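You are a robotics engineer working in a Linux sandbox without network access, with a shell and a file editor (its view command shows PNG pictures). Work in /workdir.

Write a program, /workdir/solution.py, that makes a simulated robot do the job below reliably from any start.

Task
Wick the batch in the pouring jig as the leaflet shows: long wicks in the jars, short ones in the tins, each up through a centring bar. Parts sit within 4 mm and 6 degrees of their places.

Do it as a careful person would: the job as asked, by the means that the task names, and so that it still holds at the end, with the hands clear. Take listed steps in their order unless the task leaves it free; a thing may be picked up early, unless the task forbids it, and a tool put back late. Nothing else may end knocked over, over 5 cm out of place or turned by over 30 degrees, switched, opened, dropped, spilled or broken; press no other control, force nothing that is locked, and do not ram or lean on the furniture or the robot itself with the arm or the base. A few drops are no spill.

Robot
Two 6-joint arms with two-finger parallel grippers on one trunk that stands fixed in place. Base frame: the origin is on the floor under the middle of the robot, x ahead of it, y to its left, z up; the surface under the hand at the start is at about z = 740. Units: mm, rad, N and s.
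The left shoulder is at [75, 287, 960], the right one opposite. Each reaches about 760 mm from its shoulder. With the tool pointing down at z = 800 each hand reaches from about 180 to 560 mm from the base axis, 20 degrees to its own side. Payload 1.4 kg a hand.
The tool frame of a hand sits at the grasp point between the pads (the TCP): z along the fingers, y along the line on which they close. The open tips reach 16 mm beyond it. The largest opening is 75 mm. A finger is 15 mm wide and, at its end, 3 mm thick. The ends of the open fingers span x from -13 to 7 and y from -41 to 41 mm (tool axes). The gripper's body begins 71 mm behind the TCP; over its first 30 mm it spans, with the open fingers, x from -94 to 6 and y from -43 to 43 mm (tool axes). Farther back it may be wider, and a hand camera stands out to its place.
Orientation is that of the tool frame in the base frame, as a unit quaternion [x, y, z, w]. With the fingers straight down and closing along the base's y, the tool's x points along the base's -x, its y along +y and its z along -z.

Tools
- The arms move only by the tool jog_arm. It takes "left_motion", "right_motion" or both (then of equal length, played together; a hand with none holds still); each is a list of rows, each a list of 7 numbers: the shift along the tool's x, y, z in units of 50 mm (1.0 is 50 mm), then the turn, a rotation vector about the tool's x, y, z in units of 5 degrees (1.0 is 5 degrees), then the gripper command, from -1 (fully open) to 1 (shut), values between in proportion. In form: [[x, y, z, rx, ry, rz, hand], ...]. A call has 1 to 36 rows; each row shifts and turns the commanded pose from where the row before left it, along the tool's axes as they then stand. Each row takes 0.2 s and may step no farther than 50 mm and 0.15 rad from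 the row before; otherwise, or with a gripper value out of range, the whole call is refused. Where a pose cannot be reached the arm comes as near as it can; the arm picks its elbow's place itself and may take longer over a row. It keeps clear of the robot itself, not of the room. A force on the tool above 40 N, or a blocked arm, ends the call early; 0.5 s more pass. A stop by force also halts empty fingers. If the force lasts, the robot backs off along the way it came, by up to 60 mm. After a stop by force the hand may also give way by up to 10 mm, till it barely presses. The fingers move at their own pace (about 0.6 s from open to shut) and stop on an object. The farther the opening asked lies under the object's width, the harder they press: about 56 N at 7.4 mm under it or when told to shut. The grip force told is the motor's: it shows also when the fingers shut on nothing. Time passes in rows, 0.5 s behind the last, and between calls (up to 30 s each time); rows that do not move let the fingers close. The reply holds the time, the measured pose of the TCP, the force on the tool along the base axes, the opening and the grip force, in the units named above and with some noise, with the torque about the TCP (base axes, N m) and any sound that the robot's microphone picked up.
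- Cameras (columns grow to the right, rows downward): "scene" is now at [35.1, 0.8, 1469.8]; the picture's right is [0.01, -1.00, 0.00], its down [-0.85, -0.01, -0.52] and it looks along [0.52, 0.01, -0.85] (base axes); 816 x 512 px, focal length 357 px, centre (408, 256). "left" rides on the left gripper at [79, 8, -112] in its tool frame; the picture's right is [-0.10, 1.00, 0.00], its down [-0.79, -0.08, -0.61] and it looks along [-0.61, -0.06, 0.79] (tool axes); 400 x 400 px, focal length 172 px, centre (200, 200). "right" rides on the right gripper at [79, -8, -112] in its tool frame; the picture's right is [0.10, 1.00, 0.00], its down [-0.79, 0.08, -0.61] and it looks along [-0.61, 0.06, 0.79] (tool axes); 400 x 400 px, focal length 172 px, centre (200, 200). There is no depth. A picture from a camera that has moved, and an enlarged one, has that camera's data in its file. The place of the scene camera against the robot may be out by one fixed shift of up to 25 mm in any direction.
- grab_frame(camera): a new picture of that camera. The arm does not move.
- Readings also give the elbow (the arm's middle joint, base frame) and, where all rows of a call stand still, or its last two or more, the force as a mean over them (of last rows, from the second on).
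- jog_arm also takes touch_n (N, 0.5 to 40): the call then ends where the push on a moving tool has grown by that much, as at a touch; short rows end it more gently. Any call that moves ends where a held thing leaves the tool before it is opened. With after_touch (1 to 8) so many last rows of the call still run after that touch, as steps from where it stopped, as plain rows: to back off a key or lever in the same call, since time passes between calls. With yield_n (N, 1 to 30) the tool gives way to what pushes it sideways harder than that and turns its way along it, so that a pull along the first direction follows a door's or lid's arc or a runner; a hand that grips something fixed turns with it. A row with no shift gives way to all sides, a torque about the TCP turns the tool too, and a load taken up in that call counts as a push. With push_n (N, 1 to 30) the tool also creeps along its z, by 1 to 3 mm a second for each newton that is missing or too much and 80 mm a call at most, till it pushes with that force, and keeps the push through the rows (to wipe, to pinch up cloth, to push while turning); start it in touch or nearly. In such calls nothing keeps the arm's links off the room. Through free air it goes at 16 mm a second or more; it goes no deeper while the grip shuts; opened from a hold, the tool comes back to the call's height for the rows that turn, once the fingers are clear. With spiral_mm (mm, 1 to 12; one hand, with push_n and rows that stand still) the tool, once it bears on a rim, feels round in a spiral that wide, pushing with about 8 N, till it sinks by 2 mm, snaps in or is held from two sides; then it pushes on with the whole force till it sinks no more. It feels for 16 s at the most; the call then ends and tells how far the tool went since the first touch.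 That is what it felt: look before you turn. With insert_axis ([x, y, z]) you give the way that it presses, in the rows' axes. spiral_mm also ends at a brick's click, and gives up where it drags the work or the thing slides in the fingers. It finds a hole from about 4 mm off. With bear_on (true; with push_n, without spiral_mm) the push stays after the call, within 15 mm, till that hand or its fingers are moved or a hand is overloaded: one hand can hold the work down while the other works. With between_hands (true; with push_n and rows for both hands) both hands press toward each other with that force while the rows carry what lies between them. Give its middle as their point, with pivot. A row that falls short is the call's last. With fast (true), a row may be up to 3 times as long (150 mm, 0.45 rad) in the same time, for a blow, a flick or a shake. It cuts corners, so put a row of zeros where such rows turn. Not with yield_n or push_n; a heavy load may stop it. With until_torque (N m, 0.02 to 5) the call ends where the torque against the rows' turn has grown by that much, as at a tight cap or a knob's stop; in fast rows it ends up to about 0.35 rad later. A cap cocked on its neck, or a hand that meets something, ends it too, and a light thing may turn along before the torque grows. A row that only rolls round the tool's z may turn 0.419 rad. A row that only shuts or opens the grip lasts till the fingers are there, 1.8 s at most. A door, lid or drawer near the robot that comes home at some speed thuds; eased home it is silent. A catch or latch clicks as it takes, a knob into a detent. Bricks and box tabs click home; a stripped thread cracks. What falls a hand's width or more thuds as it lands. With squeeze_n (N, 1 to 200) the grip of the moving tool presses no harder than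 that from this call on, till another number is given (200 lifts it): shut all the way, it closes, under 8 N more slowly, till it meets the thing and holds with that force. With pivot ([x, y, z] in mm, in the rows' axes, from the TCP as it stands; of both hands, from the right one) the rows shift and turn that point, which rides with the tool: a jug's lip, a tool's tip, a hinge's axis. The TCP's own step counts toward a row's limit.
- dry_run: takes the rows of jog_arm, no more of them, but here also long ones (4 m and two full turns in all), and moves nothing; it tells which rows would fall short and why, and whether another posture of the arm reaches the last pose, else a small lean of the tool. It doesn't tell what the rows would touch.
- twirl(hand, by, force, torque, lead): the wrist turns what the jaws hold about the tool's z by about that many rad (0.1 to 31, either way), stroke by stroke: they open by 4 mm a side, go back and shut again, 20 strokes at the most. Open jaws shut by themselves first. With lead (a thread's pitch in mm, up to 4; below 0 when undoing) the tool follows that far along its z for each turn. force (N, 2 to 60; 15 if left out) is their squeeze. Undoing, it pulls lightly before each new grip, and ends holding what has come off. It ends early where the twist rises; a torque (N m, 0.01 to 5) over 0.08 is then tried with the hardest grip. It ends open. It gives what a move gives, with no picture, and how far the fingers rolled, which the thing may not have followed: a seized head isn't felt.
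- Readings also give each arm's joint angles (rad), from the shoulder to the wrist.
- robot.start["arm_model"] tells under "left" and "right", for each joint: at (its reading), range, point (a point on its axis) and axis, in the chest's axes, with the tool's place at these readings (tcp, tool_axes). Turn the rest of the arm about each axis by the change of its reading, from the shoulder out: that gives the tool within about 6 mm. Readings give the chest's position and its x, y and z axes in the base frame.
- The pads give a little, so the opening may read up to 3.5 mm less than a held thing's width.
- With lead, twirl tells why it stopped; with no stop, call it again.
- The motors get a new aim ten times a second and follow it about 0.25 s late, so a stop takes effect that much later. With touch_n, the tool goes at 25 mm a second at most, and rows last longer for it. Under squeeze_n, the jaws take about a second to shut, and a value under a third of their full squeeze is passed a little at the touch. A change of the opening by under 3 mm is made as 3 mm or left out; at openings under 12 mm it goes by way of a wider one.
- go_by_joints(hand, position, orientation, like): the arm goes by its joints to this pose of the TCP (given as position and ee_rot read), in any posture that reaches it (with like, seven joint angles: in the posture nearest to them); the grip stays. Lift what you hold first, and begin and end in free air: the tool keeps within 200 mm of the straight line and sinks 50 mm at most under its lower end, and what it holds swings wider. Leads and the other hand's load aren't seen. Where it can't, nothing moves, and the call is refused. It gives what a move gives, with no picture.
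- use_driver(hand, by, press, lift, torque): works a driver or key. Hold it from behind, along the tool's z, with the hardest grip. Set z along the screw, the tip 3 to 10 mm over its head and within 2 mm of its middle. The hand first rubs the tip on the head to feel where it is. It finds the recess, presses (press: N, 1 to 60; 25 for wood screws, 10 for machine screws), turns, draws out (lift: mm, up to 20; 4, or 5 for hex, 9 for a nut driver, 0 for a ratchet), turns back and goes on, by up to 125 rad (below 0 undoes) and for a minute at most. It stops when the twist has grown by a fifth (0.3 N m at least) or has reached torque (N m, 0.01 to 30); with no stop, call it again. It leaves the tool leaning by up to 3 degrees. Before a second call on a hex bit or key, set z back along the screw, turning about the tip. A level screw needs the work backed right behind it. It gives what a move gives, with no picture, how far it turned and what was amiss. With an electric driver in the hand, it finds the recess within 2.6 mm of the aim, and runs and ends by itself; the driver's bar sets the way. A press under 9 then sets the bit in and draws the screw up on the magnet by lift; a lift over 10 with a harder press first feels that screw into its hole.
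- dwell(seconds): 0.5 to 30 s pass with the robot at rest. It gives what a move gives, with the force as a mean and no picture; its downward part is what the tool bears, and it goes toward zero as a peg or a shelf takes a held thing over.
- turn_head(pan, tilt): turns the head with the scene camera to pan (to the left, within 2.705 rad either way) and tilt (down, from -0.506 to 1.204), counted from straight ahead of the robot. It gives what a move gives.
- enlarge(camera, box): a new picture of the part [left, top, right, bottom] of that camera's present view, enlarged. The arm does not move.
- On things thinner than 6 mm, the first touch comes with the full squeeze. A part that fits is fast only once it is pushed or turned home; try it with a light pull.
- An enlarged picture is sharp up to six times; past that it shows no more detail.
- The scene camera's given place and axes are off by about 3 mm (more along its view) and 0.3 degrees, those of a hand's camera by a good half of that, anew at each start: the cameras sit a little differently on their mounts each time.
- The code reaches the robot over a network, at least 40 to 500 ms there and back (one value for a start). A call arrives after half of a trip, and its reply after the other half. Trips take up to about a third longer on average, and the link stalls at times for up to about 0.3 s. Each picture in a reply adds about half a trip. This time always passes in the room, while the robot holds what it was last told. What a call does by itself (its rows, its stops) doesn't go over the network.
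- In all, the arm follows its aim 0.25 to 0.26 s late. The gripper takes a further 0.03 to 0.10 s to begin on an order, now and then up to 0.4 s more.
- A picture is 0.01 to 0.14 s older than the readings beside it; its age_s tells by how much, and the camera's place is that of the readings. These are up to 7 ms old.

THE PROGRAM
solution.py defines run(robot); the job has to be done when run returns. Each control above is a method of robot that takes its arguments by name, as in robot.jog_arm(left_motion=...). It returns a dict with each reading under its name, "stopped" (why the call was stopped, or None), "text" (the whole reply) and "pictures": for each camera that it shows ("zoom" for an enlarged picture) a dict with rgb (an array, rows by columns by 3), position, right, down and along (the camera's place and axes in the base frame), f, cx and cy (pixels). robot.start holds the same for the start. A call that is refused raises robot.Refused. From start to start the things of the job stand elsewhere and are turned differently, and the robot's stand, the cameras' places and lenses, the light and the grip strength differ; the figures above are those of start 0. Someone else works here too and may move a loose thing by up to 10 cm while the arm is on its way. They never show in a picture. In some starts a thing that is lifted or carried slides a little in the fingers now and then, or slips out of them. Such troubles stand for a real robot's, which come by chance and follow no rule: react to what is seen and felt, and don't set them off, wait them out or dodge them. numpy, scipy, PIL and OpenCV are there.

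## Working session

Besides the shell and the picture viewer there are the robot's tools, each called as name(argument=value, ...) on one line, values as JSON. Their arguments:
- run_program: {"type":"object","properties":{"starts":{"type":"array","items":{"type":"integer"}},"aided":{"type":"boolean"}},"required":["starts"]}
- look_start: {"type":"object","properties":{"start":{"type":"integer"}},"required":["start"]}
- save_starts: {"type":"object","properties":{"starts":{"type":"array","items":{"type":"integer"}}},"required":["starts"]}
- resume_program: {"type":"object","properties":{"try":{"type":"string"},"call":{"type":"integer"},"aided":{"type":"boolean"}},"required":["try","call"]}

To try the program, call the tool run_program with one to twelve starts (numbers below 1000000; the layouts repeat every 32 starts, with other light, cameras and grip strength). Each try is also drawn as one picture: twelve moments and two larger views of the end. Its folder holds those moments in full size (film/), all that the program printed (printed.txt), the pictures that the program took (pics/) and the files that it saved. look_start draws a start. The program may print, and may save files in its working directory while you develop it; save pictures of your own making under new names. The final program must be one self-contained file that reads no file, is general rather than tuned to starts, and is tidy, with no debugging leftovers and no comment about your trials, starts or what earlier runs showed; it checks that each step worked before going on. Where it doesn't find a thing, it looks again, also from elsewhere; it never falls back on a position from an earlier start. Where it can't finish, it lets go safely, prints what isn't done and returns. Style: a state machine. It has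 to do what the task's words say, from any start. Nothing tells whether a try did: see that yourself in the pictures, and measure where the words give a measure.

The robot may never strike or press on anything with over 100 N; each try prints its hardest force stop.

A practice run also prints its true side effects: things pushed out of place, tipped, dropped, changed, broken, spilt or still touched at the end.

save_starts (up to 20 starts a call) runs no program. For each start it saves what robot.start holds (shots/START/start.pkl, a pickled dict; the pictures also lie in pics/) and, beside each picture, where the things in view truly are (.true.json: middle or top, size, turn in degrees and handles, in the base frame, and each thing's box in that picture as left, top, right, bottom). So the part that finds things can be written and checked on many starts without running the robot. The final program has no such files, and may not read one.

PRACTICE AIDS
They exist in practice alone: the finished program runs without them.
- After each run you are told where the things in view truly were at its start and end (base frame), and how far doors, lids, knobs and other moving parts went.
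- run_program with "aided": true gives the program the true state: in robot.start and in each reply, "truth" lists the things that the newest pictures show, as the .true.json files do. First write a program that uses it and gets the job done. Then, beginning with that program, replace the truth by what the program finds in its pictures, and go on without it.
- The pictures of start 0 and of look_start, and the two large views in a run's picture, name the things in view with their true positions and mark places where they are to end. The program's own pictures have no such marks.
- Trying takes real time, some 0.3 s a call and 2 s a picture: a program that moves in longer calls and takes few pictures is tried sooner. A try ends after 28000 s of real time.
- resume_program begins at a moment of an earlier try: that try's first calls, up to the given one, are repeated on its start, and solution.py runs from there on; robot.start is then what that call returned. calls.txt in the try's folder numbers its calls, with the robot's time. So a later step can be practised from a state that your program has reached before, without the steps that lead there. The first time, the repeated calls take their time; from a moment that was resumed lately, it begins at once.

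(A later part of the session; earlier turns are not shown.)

View /workdir/v/m.png

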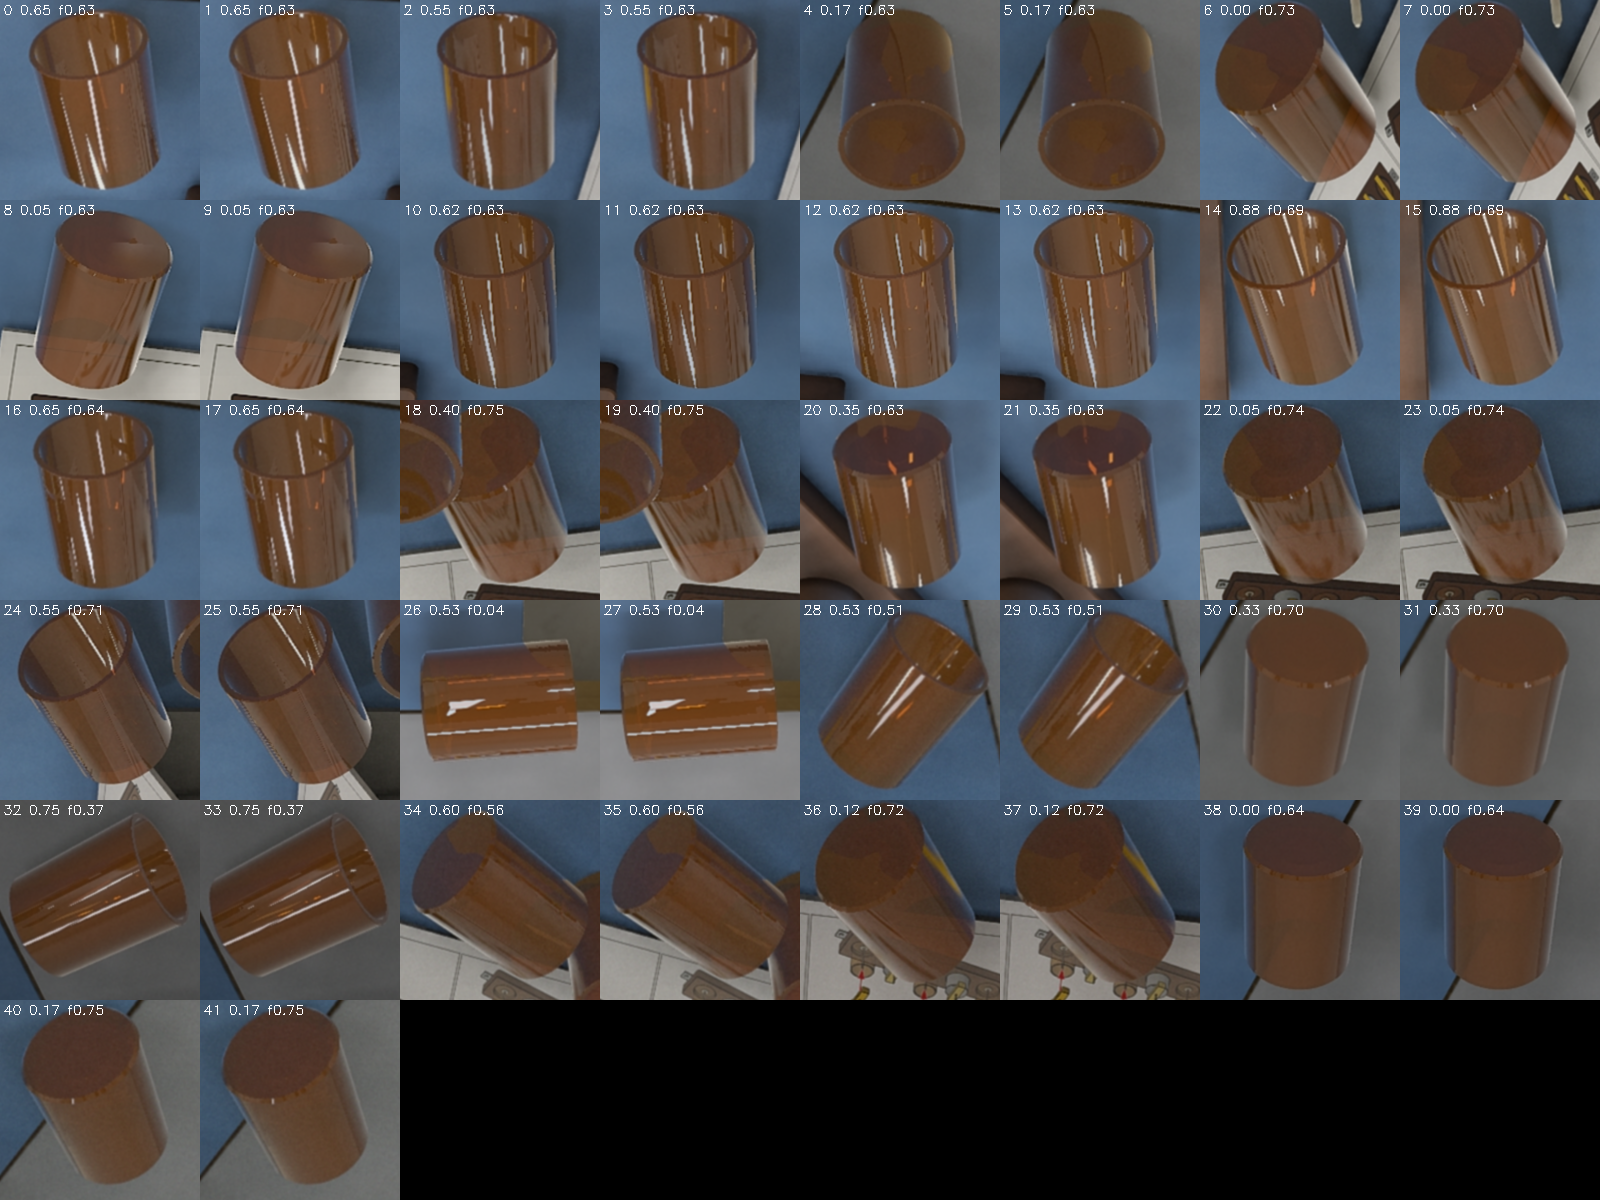

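```bash
cd /workdir && ls && wc -l src/*.py && ls runs | tail -5
```

```text
build.sh
c1.py
c2.py
c3.py
c4.py
c5.py
c6.py
c7.py
core.py
core_v26.py
dev.py
e.py
e1.py
e2.py
e3.py
e4.py
e70.py
e71.py
e72.py
e73.py
e74.py
e75.py
ed.py
harness.py
inject.py
inject2.py
kin.py
kin0.py
layouts.pkl
lib0.py
mklay.py
mont.py
mos.py
pics
pics.py
plansim.py
probe.py
probe_keep.py
probe_reach.py
reg.pkl
reg.py
resnap.log
resnap.py
runs
scal.pkl
settle.npy
shots
show.sh
sol19.py
sol20.py
solution.py
solution_v26.py
src
src_v14b
src_v15
src_v19
src_v20
src_v20b
src_v21
src_v22
src_v23
src_v24
src_v25
src_v26
src_v27
start0
t1.py
t10.py
t11.py
t12.py
t13.py
t14.py
t15.py
t16.py
t17.py
t18.py
t19.py
t2.py
t20.py
t21.py
t22.py
t23.py
t24.py
t25.py
t26.py
t27.py
t28.py
t29.py
t3.py
t30.py
t31.py
t32.py
t33.py
t34.py
t35.py
t36.py
t37.py
t38.py
t39.py
t4.py
t40.py
t41.py
t42.py
t43.py
t44.py
t45.py
t46.py
t47.py
t48.py
t49.py
t5.py
t50.py
t51.py
t52.py
t53.py
t54.py
t55.py
t56.py
t57.py
t58.py
t59.pkl
t59.py
t6.py
t60.py
t61.py
t62.py
t63.py
t64.py
t65.py
t66.py
t67.py
t68.pkl
t68.py
t69.py
t7.py
t70.py
t71.py
t72.py
t73.pkl
t73.py
t74.py
t75.py
t76.py
t77.py
t78.py
t79.py
t8.py
t80.npy
t80.py
t81.py
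t82.py
t83.pkl
t83.py
t84.py
t85.py
t86.py
t87.py
t88.py
t9.py
util.py
v
vis0.py
wicks.pkl
   195 src/10_geometry.py
   351 src/20_vision.py
   383 src/30_find.py
   331 src/40_arm.py
   199 src/50_plan.py
   623 src/60_job.py
  2082 total
030_start234
030_start235
030_start236
030_start237
030_start247
```

```bash
cd /workdir && cat src/60_job.py
```

```text
# --------------------------------------------------------------------------------------
# The job
# --------------------------------------------------------------------------------------

STEPS = ((TIN, (1, 3)), (JAR, (0, 2, 4)), (SHORT_WICK, (1, 3)), (LONG_WICK, (0, 2, 4)),
         (BAR, (1, 3)), (BAR, (0, 2, 4)))
HIGH = TABLE + 155
FIRST_LOOKS = ((50, 70, -20, 0), (70, 20, -50, 28), (30, 120, 15, 22), (60, 60, -75, 5))
THREAD_AIMS = (-0.5, -0.5, -3.0, 2.2, 2.2, -3.0)
SEAT_AIMS = 1.1 * np.array([[0, 0, 0], [1, 0, 0], [-1, 0, 0], [0, 1, 0], [0, -1, 0]])
MOST_PICKS, MOST_SETBACKS, MOST_SEARCHES = 40, 12, 60


def layer(kind):
    """Where in a pocket's stack a part of this kind comes."""
    return 0 if kind in VESSELS else 1 if kind in WICKS else 2


def width(kind, by_ends):
    return 2 * (HALF[BAR][not by_ends] if kind == BAR else GIRTH[kind])


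def in_fingers(kind, tool, pose):
    """Covariances of a step of a held part: as it was gripped, roughly so, and after sliding in the fingers."""
    lever = np.cross(np.eye(3), pose[:3, 3] - tool[:3, 3]).T
    to_step = np.block([[np.eye(3), lever], [np.zeros((3, 3)), np.eye(3)]]) @ np.kron(np.eye(2), tool[:3, :3])
    firm = spread(0.3, 0.4, 0.1, 0.7, 1.0, 0) if kind in WICKS else spread(0.6, 0.6, 0.4, 0.7, 1.0, 1.0)
    return (to_step @ firm @ to_step.T, 5 * to_step @ firm @ to_step.T,
            to_step @ spread(2, 0.8, 2, 2, 7, 2) @ to_step.T + spread(0, 0, 5, 0, 0, 0))


def sits_well(part, seat, within=3.0):
    """Whether the part is in its seat, with something to spare."""
    askew = abs(wrap(heading(part.pose) - heading(seat.pose), np.pi)) * (part.kind == BAR)
    return np.linalg.norm(part.middle - seat.middle) < within and max(lean(part.pose), askew) < np.radians(4.5)


class State(enum.Enum):
    (SURVEY, CALIBRATE, SEARCH, EXAMINE, CHOOSE, APPROACH, GRASP, CARRY, THREAD, SET_DOWN, CHECK, REVIEW,
     RECHECK, FINISH, DONE) = range(15)


class Job:
    """The state machine. Each state does its part, checks it and names the next state."""

    def __init__(self, robot):
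        self.robot, self.plate = robot, np.zeros(3)
        self.arms = [Arm(robot, name, self.plate) for name in ('left', 'right')]
        self.jig, self.loose, self.stacks, self.astray = None, [], [[] for _ in range(5)], {}
        self.head_fix, self.head_view, self.failed = frame(), None, []
        self.around = self.cloth = self.cells = self.doubt = None
        self.calibrated, self.reviewed, self.suspect = False, False, []
        self.picks = self.setbacks = self.searches = self.tries = 0
        self.arm = self.part = self.take = self.put = self.target = self.pocket = self.hold = self.firm_hold = None

    def run(self):
        state = State.SURVEY
        while state is not State.DONE:
            try:
                state = getattr(self, state.name.lower())()
            except self.robot.Refused as refusal:
                state = State.DONE if state is State.FINISH else self.setback(f'a call was refused: {refusal}')
        for kind, pockets in STEPS:
            for pocket in self.lacking(kind, pockets):
                print(f'Not done: pocket {pocket + 1} has no {kind} in place')

    # What is known of the table

    @property
    def things(self):
        return [self.jig, *self.loose, *itertools.chain(*self.stacks)]

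    @property
    def stack(self):
        return [] if self.pocket is None else self.stacks[self.pocket]

    @property
    def wick(self):
        """The wick that the part in hand is to be threaded on."""
        return self.stack[1] if self.part.kind == BAR and self.stack else None

    def obstacles(self, *apart_from, also=()):
        return Obstacles([thing for thing in [*self.things, *also] if thing not in apart_from],
                         np.vstack([self.around, PLATE + self.plate, SHOULDERS + self.plate]), self.failed)

    def seat(self, kind, pocket):
        """The part as it should end in this pocket."""
        vessel = TIN if pocket % 2 else JAR
        height = SEAT + (0, FLOOR, HEIGHT[vessel] - LUG)[layer(kind)]
        return Thing(kind, self.jig.pose @ frame([0, PITCH * (2 - pocket), height]))

    def seats(self, last):
        """All parts as they should end, up to those of this kind."""
        return [self.seat(kind, pocket) for kind, pockets in STEPS for pocket in pockets if layer(kind) <= layer(last)]

    def cornered(self):
        """The loose parts that are much easier to take now than when the jig has been filled."""
        for part in self.loose:
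            if part not in self.astray and footprint_gap(part, self.jig) < 100:
                sooner = [other for other in self.loose if layer(other.kind) < layer(part.kind)]
                later = least_cost(grasps(part, self.arms, self.obstacles(part, *sooner, also=self.seats(part.kind))))
                if later > 2 * DETOUR:
                    now = least_cost(grasps(part, self.arms, self.obstacles(part)))
                    if later > now + 1.5 * DETOUR:
                        yield part

    def missing(self, kind):
        return COUNT[kind] - sum(thing.kind == kind for thing in self.things)

    def take_note(self, parts):
        """Add those of these parts to the loose ones that are still missing and have room to stand."""
        for part in parts:
            if self.missing(part.kind) > 0 and has_room(part, self.things):
                self.loose.append(part)

    def take_note_of_toppled(self, view):
        """Once parts have been handled, one that is missing may have fallen over."""
        for kind in (*VESSELS, *WICKS):
            if self.picks and self.missing(kind):
                self.take_note(find_toppled(view, kind, self.things, self.around))

    def lacking(self, kind, pockets):
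        return [pocket for pocket in pockets if len(self.stacks[pocket]) <= layer(kind)]

    def next_step(self):
        """The kind of part that the leaflet asks for next, and the pockets that still lack it."""
        for kind, pockets in STEPS:
            if self.lacking(kind, pockets):
                return kind, self.lacking(kind, pockets)
        return None, []

    # Choosing

    def candidates(self, kind, pockets):
        """Lots of parts with the pockets open to them, the most pressing first; last, parts that may be in the way."""
        if self.astray:
            part, pocket = next(iter(self.astray.items()))
            parts, pockets = [part], [pocket]
        else:
            parts = [part for part in self.loose if part.kind == kind]
            yield from (([part], pockets * (part.kind == kind)) for part in self.cornered())
            yield [part for part in parts if part.toppled], pockets
        yield parts, pockets
        gaps = {other: min((footprint_gap(other, part) for part in parts), default=np.inf)
                for other in self.loose if other not in parts}
        yield from (([other], []) for other in sorted(gaps, key=gaps.get) if gaps[other] < 60)

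    def plan(self, parts, pockets):
        """Pick one of these parts, its pocket and the grasp; by way of a free place if that is safer."""
        kind = parts[0].kind
        takes = {part: grasps(part, self.arms, self.obstacles(part)) for part in parts}
        puts = {pocket: grasps(self.seat(kind, pocket), self.arms,
                               self.obstacles(*self.astray, *self.stacks[pocket] * (kind == BAR)), True)
                for pocket in pockets}
        best, self.part, self.pocket = np.inf, parts[0], None
        if puts:
            ways = [[pair_up(takes[part], puts[pocket]) for pocket in pockets] for part in parts]
            costs = np.array([[way[0] for way in row] for row in ways])
            row, column = min(zip(*linear_sum_assignment(np.minimum(costs, 30))),
                              key=lambda cell: (costs[cell], least_cost(takes[parts[cell[0]]])))
            self.part, self.pocket, self.target = parts[row], pockets[column], self.seat(kind, pockets[column])
            best, self.take, self.put = ways[row][column]
        onward = puts.get(self.pocket)
        if best > DETOUR + least_cost(takes[self.part]) + (least_cost(onward) if onward else 0):
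            later = self.obstacles(self.part, also=[] if onward else self.seats(kind))
            for stop in stopovers(self.part, self.cloth, self.arms, later):
                cost, take, put = pair_up(takes[self.part], stop.grasps)
                cost += stop.cost + (pair_up(stop.upright, onward)[0] if onward else least_cost(stop.upright))
                if cost < best:
                    best, self.take, self.put, self.target, self.pocket = cost, take, put, stop.place, None
        return np.isfinite(best)

    # Looking

    def turn_head(self, pan):
        self.robot.turn_head(pan=float(pan), tilt=1.0)
        self.head_view = View([self.robot.grab_frame(camera='scene')['pictures']['scene']])
        self.head_view.tone -= colour_cast(self.head_view)

    def seek_jig(self):
        """Look round for the jig and face it squarely. Gives the view that shows it, if any."""
        for pan in (0.0, 0.7, -0.7):
            self.turn_head(pan)
            guess = guess_jig(self.head_view)
            if guess is not None:
                self.turn_head(heading(guess.pose))
                view = self.look_from_head(guess)
                given, self.jig = view.pose, find_jig(view)
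                if self.jig is not None:
                    self.head_fix = view.pose @ inverse(given)
                    self.plate[0] = plate_shift(self.head_view, self.head_fix)
                    for arm in self.arms:
                        arm.base[0] = self.plate[0]
                    return view
        return None

    def look_from_head(self, jig, columns=3, rows=2):
        """A view of the table round the jig from the head, pasted from enlarged tiles."""
        pixels = self.head_view.project(carry(jig.pose, grid([-260, 310], [-520, 500], [0, 100])))
        low, high = np.maximum(pixels.min(0), 0), np.minimum(pixels.max(0), self.head_view.grain.shape[::-1])
        size = (high - low - 6) / (columns, rows)
        tiles = [self.robot.enlarge(camera='scene', box=np.r_[corner, corner + size + 6].tolist())['pictures']['zoom']
                 for corner in low + size * grid(range(columns), range(rows))]
        view = View(tiles)
        view.pose = self.head_fix @ view.pose
        view.screen(frame(self.plate), PLATE_FACES)
        view.tone -= colour_cast(view)
        return view

    def watch_part(self, close=True):
        """Look at the part from the hand. False if it or one of its neighbours has been moved."""
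        part, before = self.part, self.part.position
        view = self.arm.look(carry(part.pose, skin(part.kind)))
        if close and sighting(view, part, self.things) is None:
            return True
        belief = spread(2, 2, 2, 3, 3, 3) if part in self.astray else on_table(part, 3)
        return (self.arm.locate(view, self.things, {part: belief}) and np.linalg.norm(part.position - before) < 9
                and (sighting(view, part, self.things) or 0.0) > (0.55 if close else 0.4)
                and not any(gone(view, thing, self.things) for thing in self.loose))

    def watch_load(self, *also):
        """Look from the hand: where it is, and how the part sits in it. False if the part is lost."""
        arm, part = self.arm, self.part
        part.pose = arm.pose @ self.hold
        view = arm.look(np.vstack([carry(thing.pose, skin(thing.kind)) for thing in (part, *also)]))
        arm.locate(view, self.things, screens=[part])
        near_recess = part.kind in WICKS and self.stack and np.linalg.norm(part.middle - self.target.middle) < 20
        if not near_recess:
            part.pose = arm.pose @ self.firm_hold
            if refit(view, part, self.things, *in_fingers(part.kind, arm.pose, part.pose)):
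                self.firm_hold = inverse(arm.pose) @ part.pose
            self.hold = inverse(arm.pose) @ part.pose
        return self.gripping()

    def watch_placed(self, views):
        """Look from the hand at the part that it has set down, and add to the views. False if it doesn't show."""
        arm, part = self.arm, self.part
        part.pose = self.target.pose
        view = arm.look(carry(part.pose, skin(part.kind)))
        arm.locate(view, self.things, screens=[part])
        views.append(view)
        if self.pocket is None:
            refit(view, part, self.things, on_table(part, 2), on_table(part, 8))
        elif part.kind in WICKS:
            if len(views) > 1:
                pin_down(views, part, self.things, 5, 3000)
            return borne_out(views, part, self.things)
        else:
            yaw = 3 * (part.kind == BAR)
            refit(view, part, self.things, spread(1, 1, 1, 1, 1, yaw), spread(4, 4, 4, 6, 6, 2 * yaw))
        return (sighting(view, part, self.things) or 0.0) > 0.7

    def threaded(self, view):
        """Whether the view shows the wick, if there is one, coming up through the part."""
        if not self.wick:
            return True
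        wick = Thing(self.wick.kind, frame(self.wick.position, swing(UP, unit(self.part.top - self.wick.position))))
        top, others = HEIGHT[wick.kind], [thing for thing in [*self.things, self.part] if thing is not self.wick]
        if (stem_share(view, wick, others, top - 22, top - 4, 2.5) or 0.0) < 0.75:
            return False
        self.wick.pose = wick.pose
        return True

    def vantages(self, arm, point, short=0.0):
        """Poses of the hand over this point or a little short of it, with its camera at different sides."""
        now = heading(arm.pose @ frame(rotation=DOWN))
        for side in np.radians([70, -70, 140, -140, 30, -30]):
            place = np.r_[point[:2], HIGH] - short * turn('z', now + side)[:, 0]
            poses = (frame(place, hand_axes(now + side, tilt)) for tilt in np.radians([0, 12, 24, 36, 50]))
            yield from itertools.islice((pose for pose in poses if arm.leeway(pose) > 0.05), 1)

    def in_sight(self, eye, points):
        hidden = [thing.hides(eye, points, hollow=False) for thing in self.things]
        return ~np.any([*hidden, blocked(eye - self.plate, points - self.plate, PLATE_FACES)], 0)

    def doubts(self, view):
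        """Points of the table round the jig, each with how likely the view has missed a part there."""
        cells = carry(self.jig.pose, grid(np.arange(-260, 311, 15), np.arange(-520, 501, 15), [1]))
        cells = cells[self.in_sight(self.jig.position + 1e5 * UP, cells)]
        doubt = 1 + 40 * np.mean([~self.in_sight(view.eye, cells + side) for side in 8 * compass(4)], 0)
        if self.part is not None:
            doubt += 60 * (np.hypot(*(cells - self.part.position)[:, :2].T) < 130)
        return cells, doubt

    # Moving

    def park(self, arm):
        if arm.aim is not None and not arm.parked:
            arm.travel(arm.pose_at(PARKED), HIGH, 45)
        if arm.aim is None or not arm.parked:
            arm.go_by_joints(PARKED)
< truncated lines 292-338 >

    def lower(self, rise, slack, pace, at=None):
        """Let the part down to this height over its place. False if it stays too high or is pushed aside."""
        goal = self.put_now(rise, at)
        if not self.arm.glide(goal, pace, learn=False):
            return False
        miss = self.arm.miss(goal, self.hold[:3, 3])
        return miss[2] > -slack and np.hypot(*miss[:2]) < 12

    def poise(self, rise, across=0.7, at=None):
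        """Bring the part to rest at this height over its place, with a look shortly before."""
        return (self.lower(rise + 3.5, 8, 10, at) and self.watch_load(self.target)
                and self.arm.settle(self.put_now(rise, at), self.hold[:3, 3], across, 1.8))

    # When a step fails

    def setback(self, reason):
        """Start again from a look at the whole table; a part in hand is dealt with first."""
        if self.hold is not None and self.gripping() and self.tries < len(THREAD_AIMS) + 3:
            return self.try_again(reason)
        self.setbacks += 1
        state = State.SURVEY
        if self.hold is not None:
            reason = reason if self.gripping() else f'the {self.part.kind} has left the fingers'
            if np.hypot(*((self.arm.pose @ self.hold)[:2, 3] - self.target.position[:2])) < 60:
                state = State.CHECK
            self.let_go(self.take.opening)
        print('Setback:', reason)
        return state if self.setbacks < MOST_SETBACKS else State.FINISH

    def miss(self, reason):
        """A setback before the part is in hand: it is to be found anew, and taken another way."""
        self.failed.append(self.grasp_now())
        self.loose.remove(self.part)
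        state = self.setback(reason)
        if self.part in self.astray and state is State.SURVEY:
            self.pocket = self.astray.pop(self.part)
            self.target, state = self.seat(self.part.kind, self.pocket), State.CHECK
        return state

    def try_again(self, reason):
        """Bring the part in hand to its place anew; after some tries, or if that is too far, to a free place."""
        print('Trying again:', reason)
        self.tries += 1
        too_far = self.pocket is not None and self.arm.leeway(self.put_now(self.entry())) < 0.04
        if self.tries == len(THREAD_AIMS) or too_far:
            self.put_aside()
        return State.CARRY

    def put_aside(self):
        """Make for a free place, so that what the part would not go onto can be looked at."""
        self.setbacks += 1
        self.suspect += [self.pocket] * bool(self.stack)
        key = (self.arm.name, self.take.style)
        stops = [stop for stop in stopovers(self.part, self.cloth, [self.arm], self.obstacles()) if key in stop.grasps]
        if stops:
            stop = min(stops, key=lambda stop: stop.cost + stop.grasps[key].cost)
            self.target, self.put, self.pocket = stop.place, stop.grasps[key], None

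    def let_go(self, opening):
        self.hold, self.part.pinched = None, False
        self.arm.work_fingers(opening)

    # States

    def survey(self):
        """Look over the table from the head. Parts that it cannot see stay where they were known to stand."""
        for arm in self.arms:
            self.park(arm)
        view = self.seek_jig() if self.jig is None else self.look_from_head(self.jig)
        if view is None:
            return self.setback('the jig is not in view')
        known, self.loose = self.loose, list(self.astray)
        self.take_note(find_parts(view, self.things))
        self.take_note(part for part in known if not (part.toppled or gone(view, part, self.things)))
        self.take_note_of_toppled(view)
        self.cells, self.doubt = self.doubts(view)
        if self.calibrated:
            return State.SEARCH
        self.around, self.cloth = surroundings(view, self.things, heading(self.jig.pose))
        return State.CALIBRATE

    def calibrate(self):
        """Let each hand see the jig from a few sides, to learn where it really is."""
        able = []
        for arm in self.arms:
            for back, aside, azimuth, tilt in FIRST_LOOKS:
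                pose = arm.within_reach(self.jig.pose @ frame([-back, arm.side * aside, HIGH + 25 - TABLE],
                                                              hand_axes(*np.radians([arm.side * azimuth, tilt]))))
                if arm.leeway(pose) > 0.05 and self.bring(arm, pose):
                    view = arm.look(carry(arm.pose, grid([0], [-50, 50], [-20, 20])))
                    if arm.mount is arm.given_mount:
                        arm.centre_camera(view)
                    able += [arm] * arm.locate(view, self.things)
            self.park(arm)
        if not able:
            return self.setback('no hand sees the jig')
        self.arms, self.calibrated = [arm for arm in self.arms if arm in able], True
        return State.SEARCH

    def search(self):
        """While a part is missing, look from a hand at the likeliest place that is left."""
        if not (any(map(self.missing, COUNT)) and self.doubt.any() and self.searches < MOST_SEARCHES):
            return State.EXAMINE
        self.searches += 1
        group = max(cKDTree(self.cells).query_ball_point(self.cells, 75), key=lambda group: self.doubt[group].sum())
        cells, doubt = self.cells[group], self.doubt[group]
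        self.doubt[group] //= 8
        if self.bring_camera(np.average(cells, 0, doubt), 25, lambda eye: doubt @ self.in_sight(eye, cells)):
            view = self.arm.look(cells)
            self.arm.locate(view, self.things)
            self.take_note(find_parts(view, self.things))
            self.take_note_of_toppled(view)
            slanting = np.hypot(*(self.cells - view.eye)[:, :2].T) > 60
            self.doubt[slanting & view.sharp(self.cells) & view.shows(self.cells, self.things)] = 0
        return State.SEARCH

    def examine(self):
        """Look along each part that seems to lie on its side, to be sure of it and to tell a mouth from a foot."""
        for part in [part for part in self.loose if part.toppled and part not in self.astray]:
            def end_on(eye):
                facing = unit(eye - part.middle) @ part.pose[:3, 2]
                end = part.middle + np.sign(facing) * (HEIGHT[part.kind] / 2 + 3) * part.pose[:3, 2]
                return abs(facing) * self.in_sight(eye, end + 20 * np.outer([-1, 0, 1], UP)).mean()

            if self.bring_camera(part.middle, 120 if part.kind in VESSELS else 25, end_on):
                view = self.arm.look(carry(part.pose, skin(part.kind)))
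                self.arm.locate(view, self.things, {part: on_table(part, 3)})
                if part.kind in VESSELS:
                    find_mouth(view, part, self.things)
                if sighted(view, part, self.things):
                    continue
            self.loose.remove(part)
            return State.SEARCH
        return State.CHOOSE

    def choose(self):
        """Settle which part comes next, where it goes and how it is held."""
        kind, pockets = self.next_step()
        if self.suspect:
            return State.RECHECK
        if kind is None and not self.reviewed:
            return State.REVIEW
        if kind is None or self.picks == MOST_PICKS or self.setbacks >= MOST_SETBACKS:
            return State.FINISH
        if not any(self.plan(parts, places) for parts, places in self.candidates(kind, pockets) if parts):
            return self.setback(f'no {kind} is in view that a hand can take')
        self.arm, self.picks = self.take.arm, self.picks + 1
        return State.APPROACH

    def approach(self):
        arm = self.arm
        arm.set_opening(self.take.opening)
        if not self.bring(arm, self.grasp_now()):
            return self.miss('the arm was stopped on its way')
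        if not (self.watch_part(close=False) and arm.glide(hover_pose(self.part, self.grasp_now()), 25)
                and self.watch_part()):
            return self.miss(f'the {self.part.kind} or a thing near it is not where it was')
        return State.GRASP

    def grasp(self):
        arm, part, take = self.arm, self.part, self.take
        room = min(take.gap, (take.opening - width(part.kind, take.style.by_ends)) / 2)
        across, pinch = np.clip(room / 4, 0.6, 1.5), 8 * UP
        over = shifted(hover_pose(part, self.grasp_now()), -12 * UP)
        if not (arm.glide(over, 10) and arm.settle(over, pinch, across, 3)
                and arm.glide(self.grasp_now(), 10, learn=False) and self.watch_part()
                and arm.settle(self.grasp_now(), pinch, 1.5)):
            return self.miss(f'the {part.kind} is not between the fingers')
        arm.work_fingers(0, 10.0 if part.kind in WICKS else 25.0)
        hold = inverse(arm.pose) @ part.pose
        hold[1, 3] -= carry(hold, (inverse(part.pose) @ arm.pose)[2, 3] * UP)[1]
        if not self.gripping():
            self.let_go(take.opening)
            return self.miss(f'the fingers missed the {part.kind}')
        self.loose.remove(part)
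        self.astray.pop(part, None)
        self.hold, self.firm_hold, self.tries, part.pinched = hold, hold, 0, True
        return State.CARRY

    def carry(self):
        """Lift the part and bring it over its place; a bar stops aside, to leave the wick in view."""
        arm, part = self.arm, self.part
        overhang = PLATE_EDGE + self.plate[0] + 12 - carry(arm.pose @ self.hold, skin(part.kind))[:, 0].min()
        if not (arm.glide(shifted(arm.pose, [np.clip(overhang, 0, 25), 0, 25]), 10) and self.watch_load()):
            return self.setback(f'the {part.kind} did not come up')
        obstacles, load = self.obstacles(), faces(carry(self.hold, skin(part.kind)))
        opening, goal = round(arm.opening), self.put_now(self.entry() + 15)
        if self.wick:
            along = self.jig.pose[:3, 1]
            goal = shifted(goal, 28 * along * (-1 if along @ (goal @ arm.mount - goal)[:3, 3] > 0 else 1))
        height, lowest = HIGH + HEIGHT[part.kind], max(arm.pose[2, 3], goal[2, 3], TABLE) + 25 * part.toppled
        while height > lowest and all(
                obstacles.near(pose[:3, 3]).gap(pose, opening, load) > 15 for pose in arm.route(goal, height - 8, 12)):
            height -= 8
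        arrived = arm.travel(goal, height, 25)
        if arrived and self.tries % 2:
            arm.renew_aim()
        if not (arrived and self.watch_load(self.target)):
            return self.setback('the arm was stopped on its way')
        if self.wick:
            return State.THREAD
        if self.stack and not self.poise(self.entry() + 4, 2.0):
            return self.setback(f'the {part.kind} is not over its place')
        return State.SET_DOWN

    def thread(self):
        """Bring the bar's hole down over the wick's tip.

        The tip is sought anew, and a find far from where it was checked to be is trusted on every other try only.
        Each new try also aims a little nearer or farther.
        """
        arm, wick = self.arm, self.wick
        tip = find_tip(arm.view, wick, [thing for thing in self.things if thing is not wick] + [self.part])
        if tip is None or np.linalg.norm(tip - wick.top) > (12 if self.tries % 2 else 2.8):
            tip = wick.top
        sight = unit((tip - (self.put_now() @ arm.mount)[:3, 3]) * [1, 1, 0])
        aim, entry = tip + THREAD_AIMS[self.tries % len(THREAD_AIMS)] * sight, self.entry()
        if not self.poise(entry + 4, at=aim):
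            return self.setback('the bar is not over the wick')
        if not (self.lower(entry - 5, 3.5, 3, aim) and self.lower(entry - 12, 6, 4, aim)):
            return self.setback('the bar did not go over the wick')
        return State.SET_DOWN

    def set_down(self):
        """Let the part down the last bit. If it catches on a rim, lift it clear and aim a little aside."""
        arm, part = self.arm, self.part
        clear = LUG + 1 if self.wick else 5 if self.stack else self.entry() + 4
        for aim in carry(self.target.pose, SEAT_AIMS[:3] if part.kind == BAR else SEAT_AIMS * (part.kind in VESSELS)):
            if not self.poise(clear, at=aim):
                return self.setback(f'the {part.kind} was caught on its way down')
            if self.lower(-2.0, 9 if part.kind in WICKS else 5.7, 3, aim) and (
                    part.kind not in WICKS or np.hypot(*((arm.pose @ self.hold)[:3, 3] - aim)[:2]) < 3.2):
                self.let_go(self.put.opening)
                arm.glide(hover_pose(max([self.target, *self.stack], key=lambda thing: thing.top[2]), arm.pose), 10)
                return State.CHECK
        return self.setback(f'the {part.kind} did not come down into its place')

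    def check(self):
        """See that the part is where it should be. If one view leaves a doubt, views from other sides are pooled."""
        arm, part, views, steps, seen = self.arm, self.part, [], [], None
        for pose in [None, *itertools.islice(self.vantages(arm, self.target.position), 3)]:
            if (pose is None or arm.travel(pose, HIGH, 45)) and self.watch_placed(views):
                steps = steps * (part.kind not in WICKS) + [step_between(self.target.pose, part.pose)]
                part.pose = nudge(self.target.pose, np.mean(steps, 0))
                seen, within = Thing(part.kind, part.pose), 3.0 if len(views) > 1 else 2.3
                if self.pocket is None or sits_well(part, self.target, within) and self.threaded(arm.view):
                    (self.loose if self.pocket is None else self.stack).append(part)
                    return State.CHOOSE
        if self.pocket is not None:
            seen = find_askew(views, self.target, self.things) or seen
        if seen is None:
            return self.setback(f'the {part.kind} does not show at its place')
        print(f'Trying again: the {part.kind} sits badly')
        part.pose, self.astray[part] = seen.pose, self.pocket
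        self.loose.append(part)
        return State.CHOOSE

    def review(self):
        """With the hands clear, see from the head that the bars still sit well."""
        for arm in self.arms:
            self.park(arm)
        view, self.reviewed = self.look_from_head(self.jig), True
        for pocket, (_, _, bar) in enumerate(self.stacks):
            refit(view, bar, self.things, spread(2, 2, 1, 1, 1, 3))
            if not (sighted(view, bar, self.things) and sits_well(bar, self.seat(BAR, pocket))):
                self.suspect.append(pocket)
        return State.CHOOSE

    def recheck(self):
        """Bring a hand's camera to the topmost part of a pocket that is in doubt."""
        self.pocket = self.suspect.pop()
        self.part = self.stack.pop()
        self.target = self.seat(self.part.kind, self.pocket)
        self.bring_camera(self.target.position, 0, lambda eye: 1)
        return State.CHECK

    def finish(self):
        for arm in self.arms:
            self.park(arm)
        return State.DONE


def run(robot):
    Job(robot).run()
```

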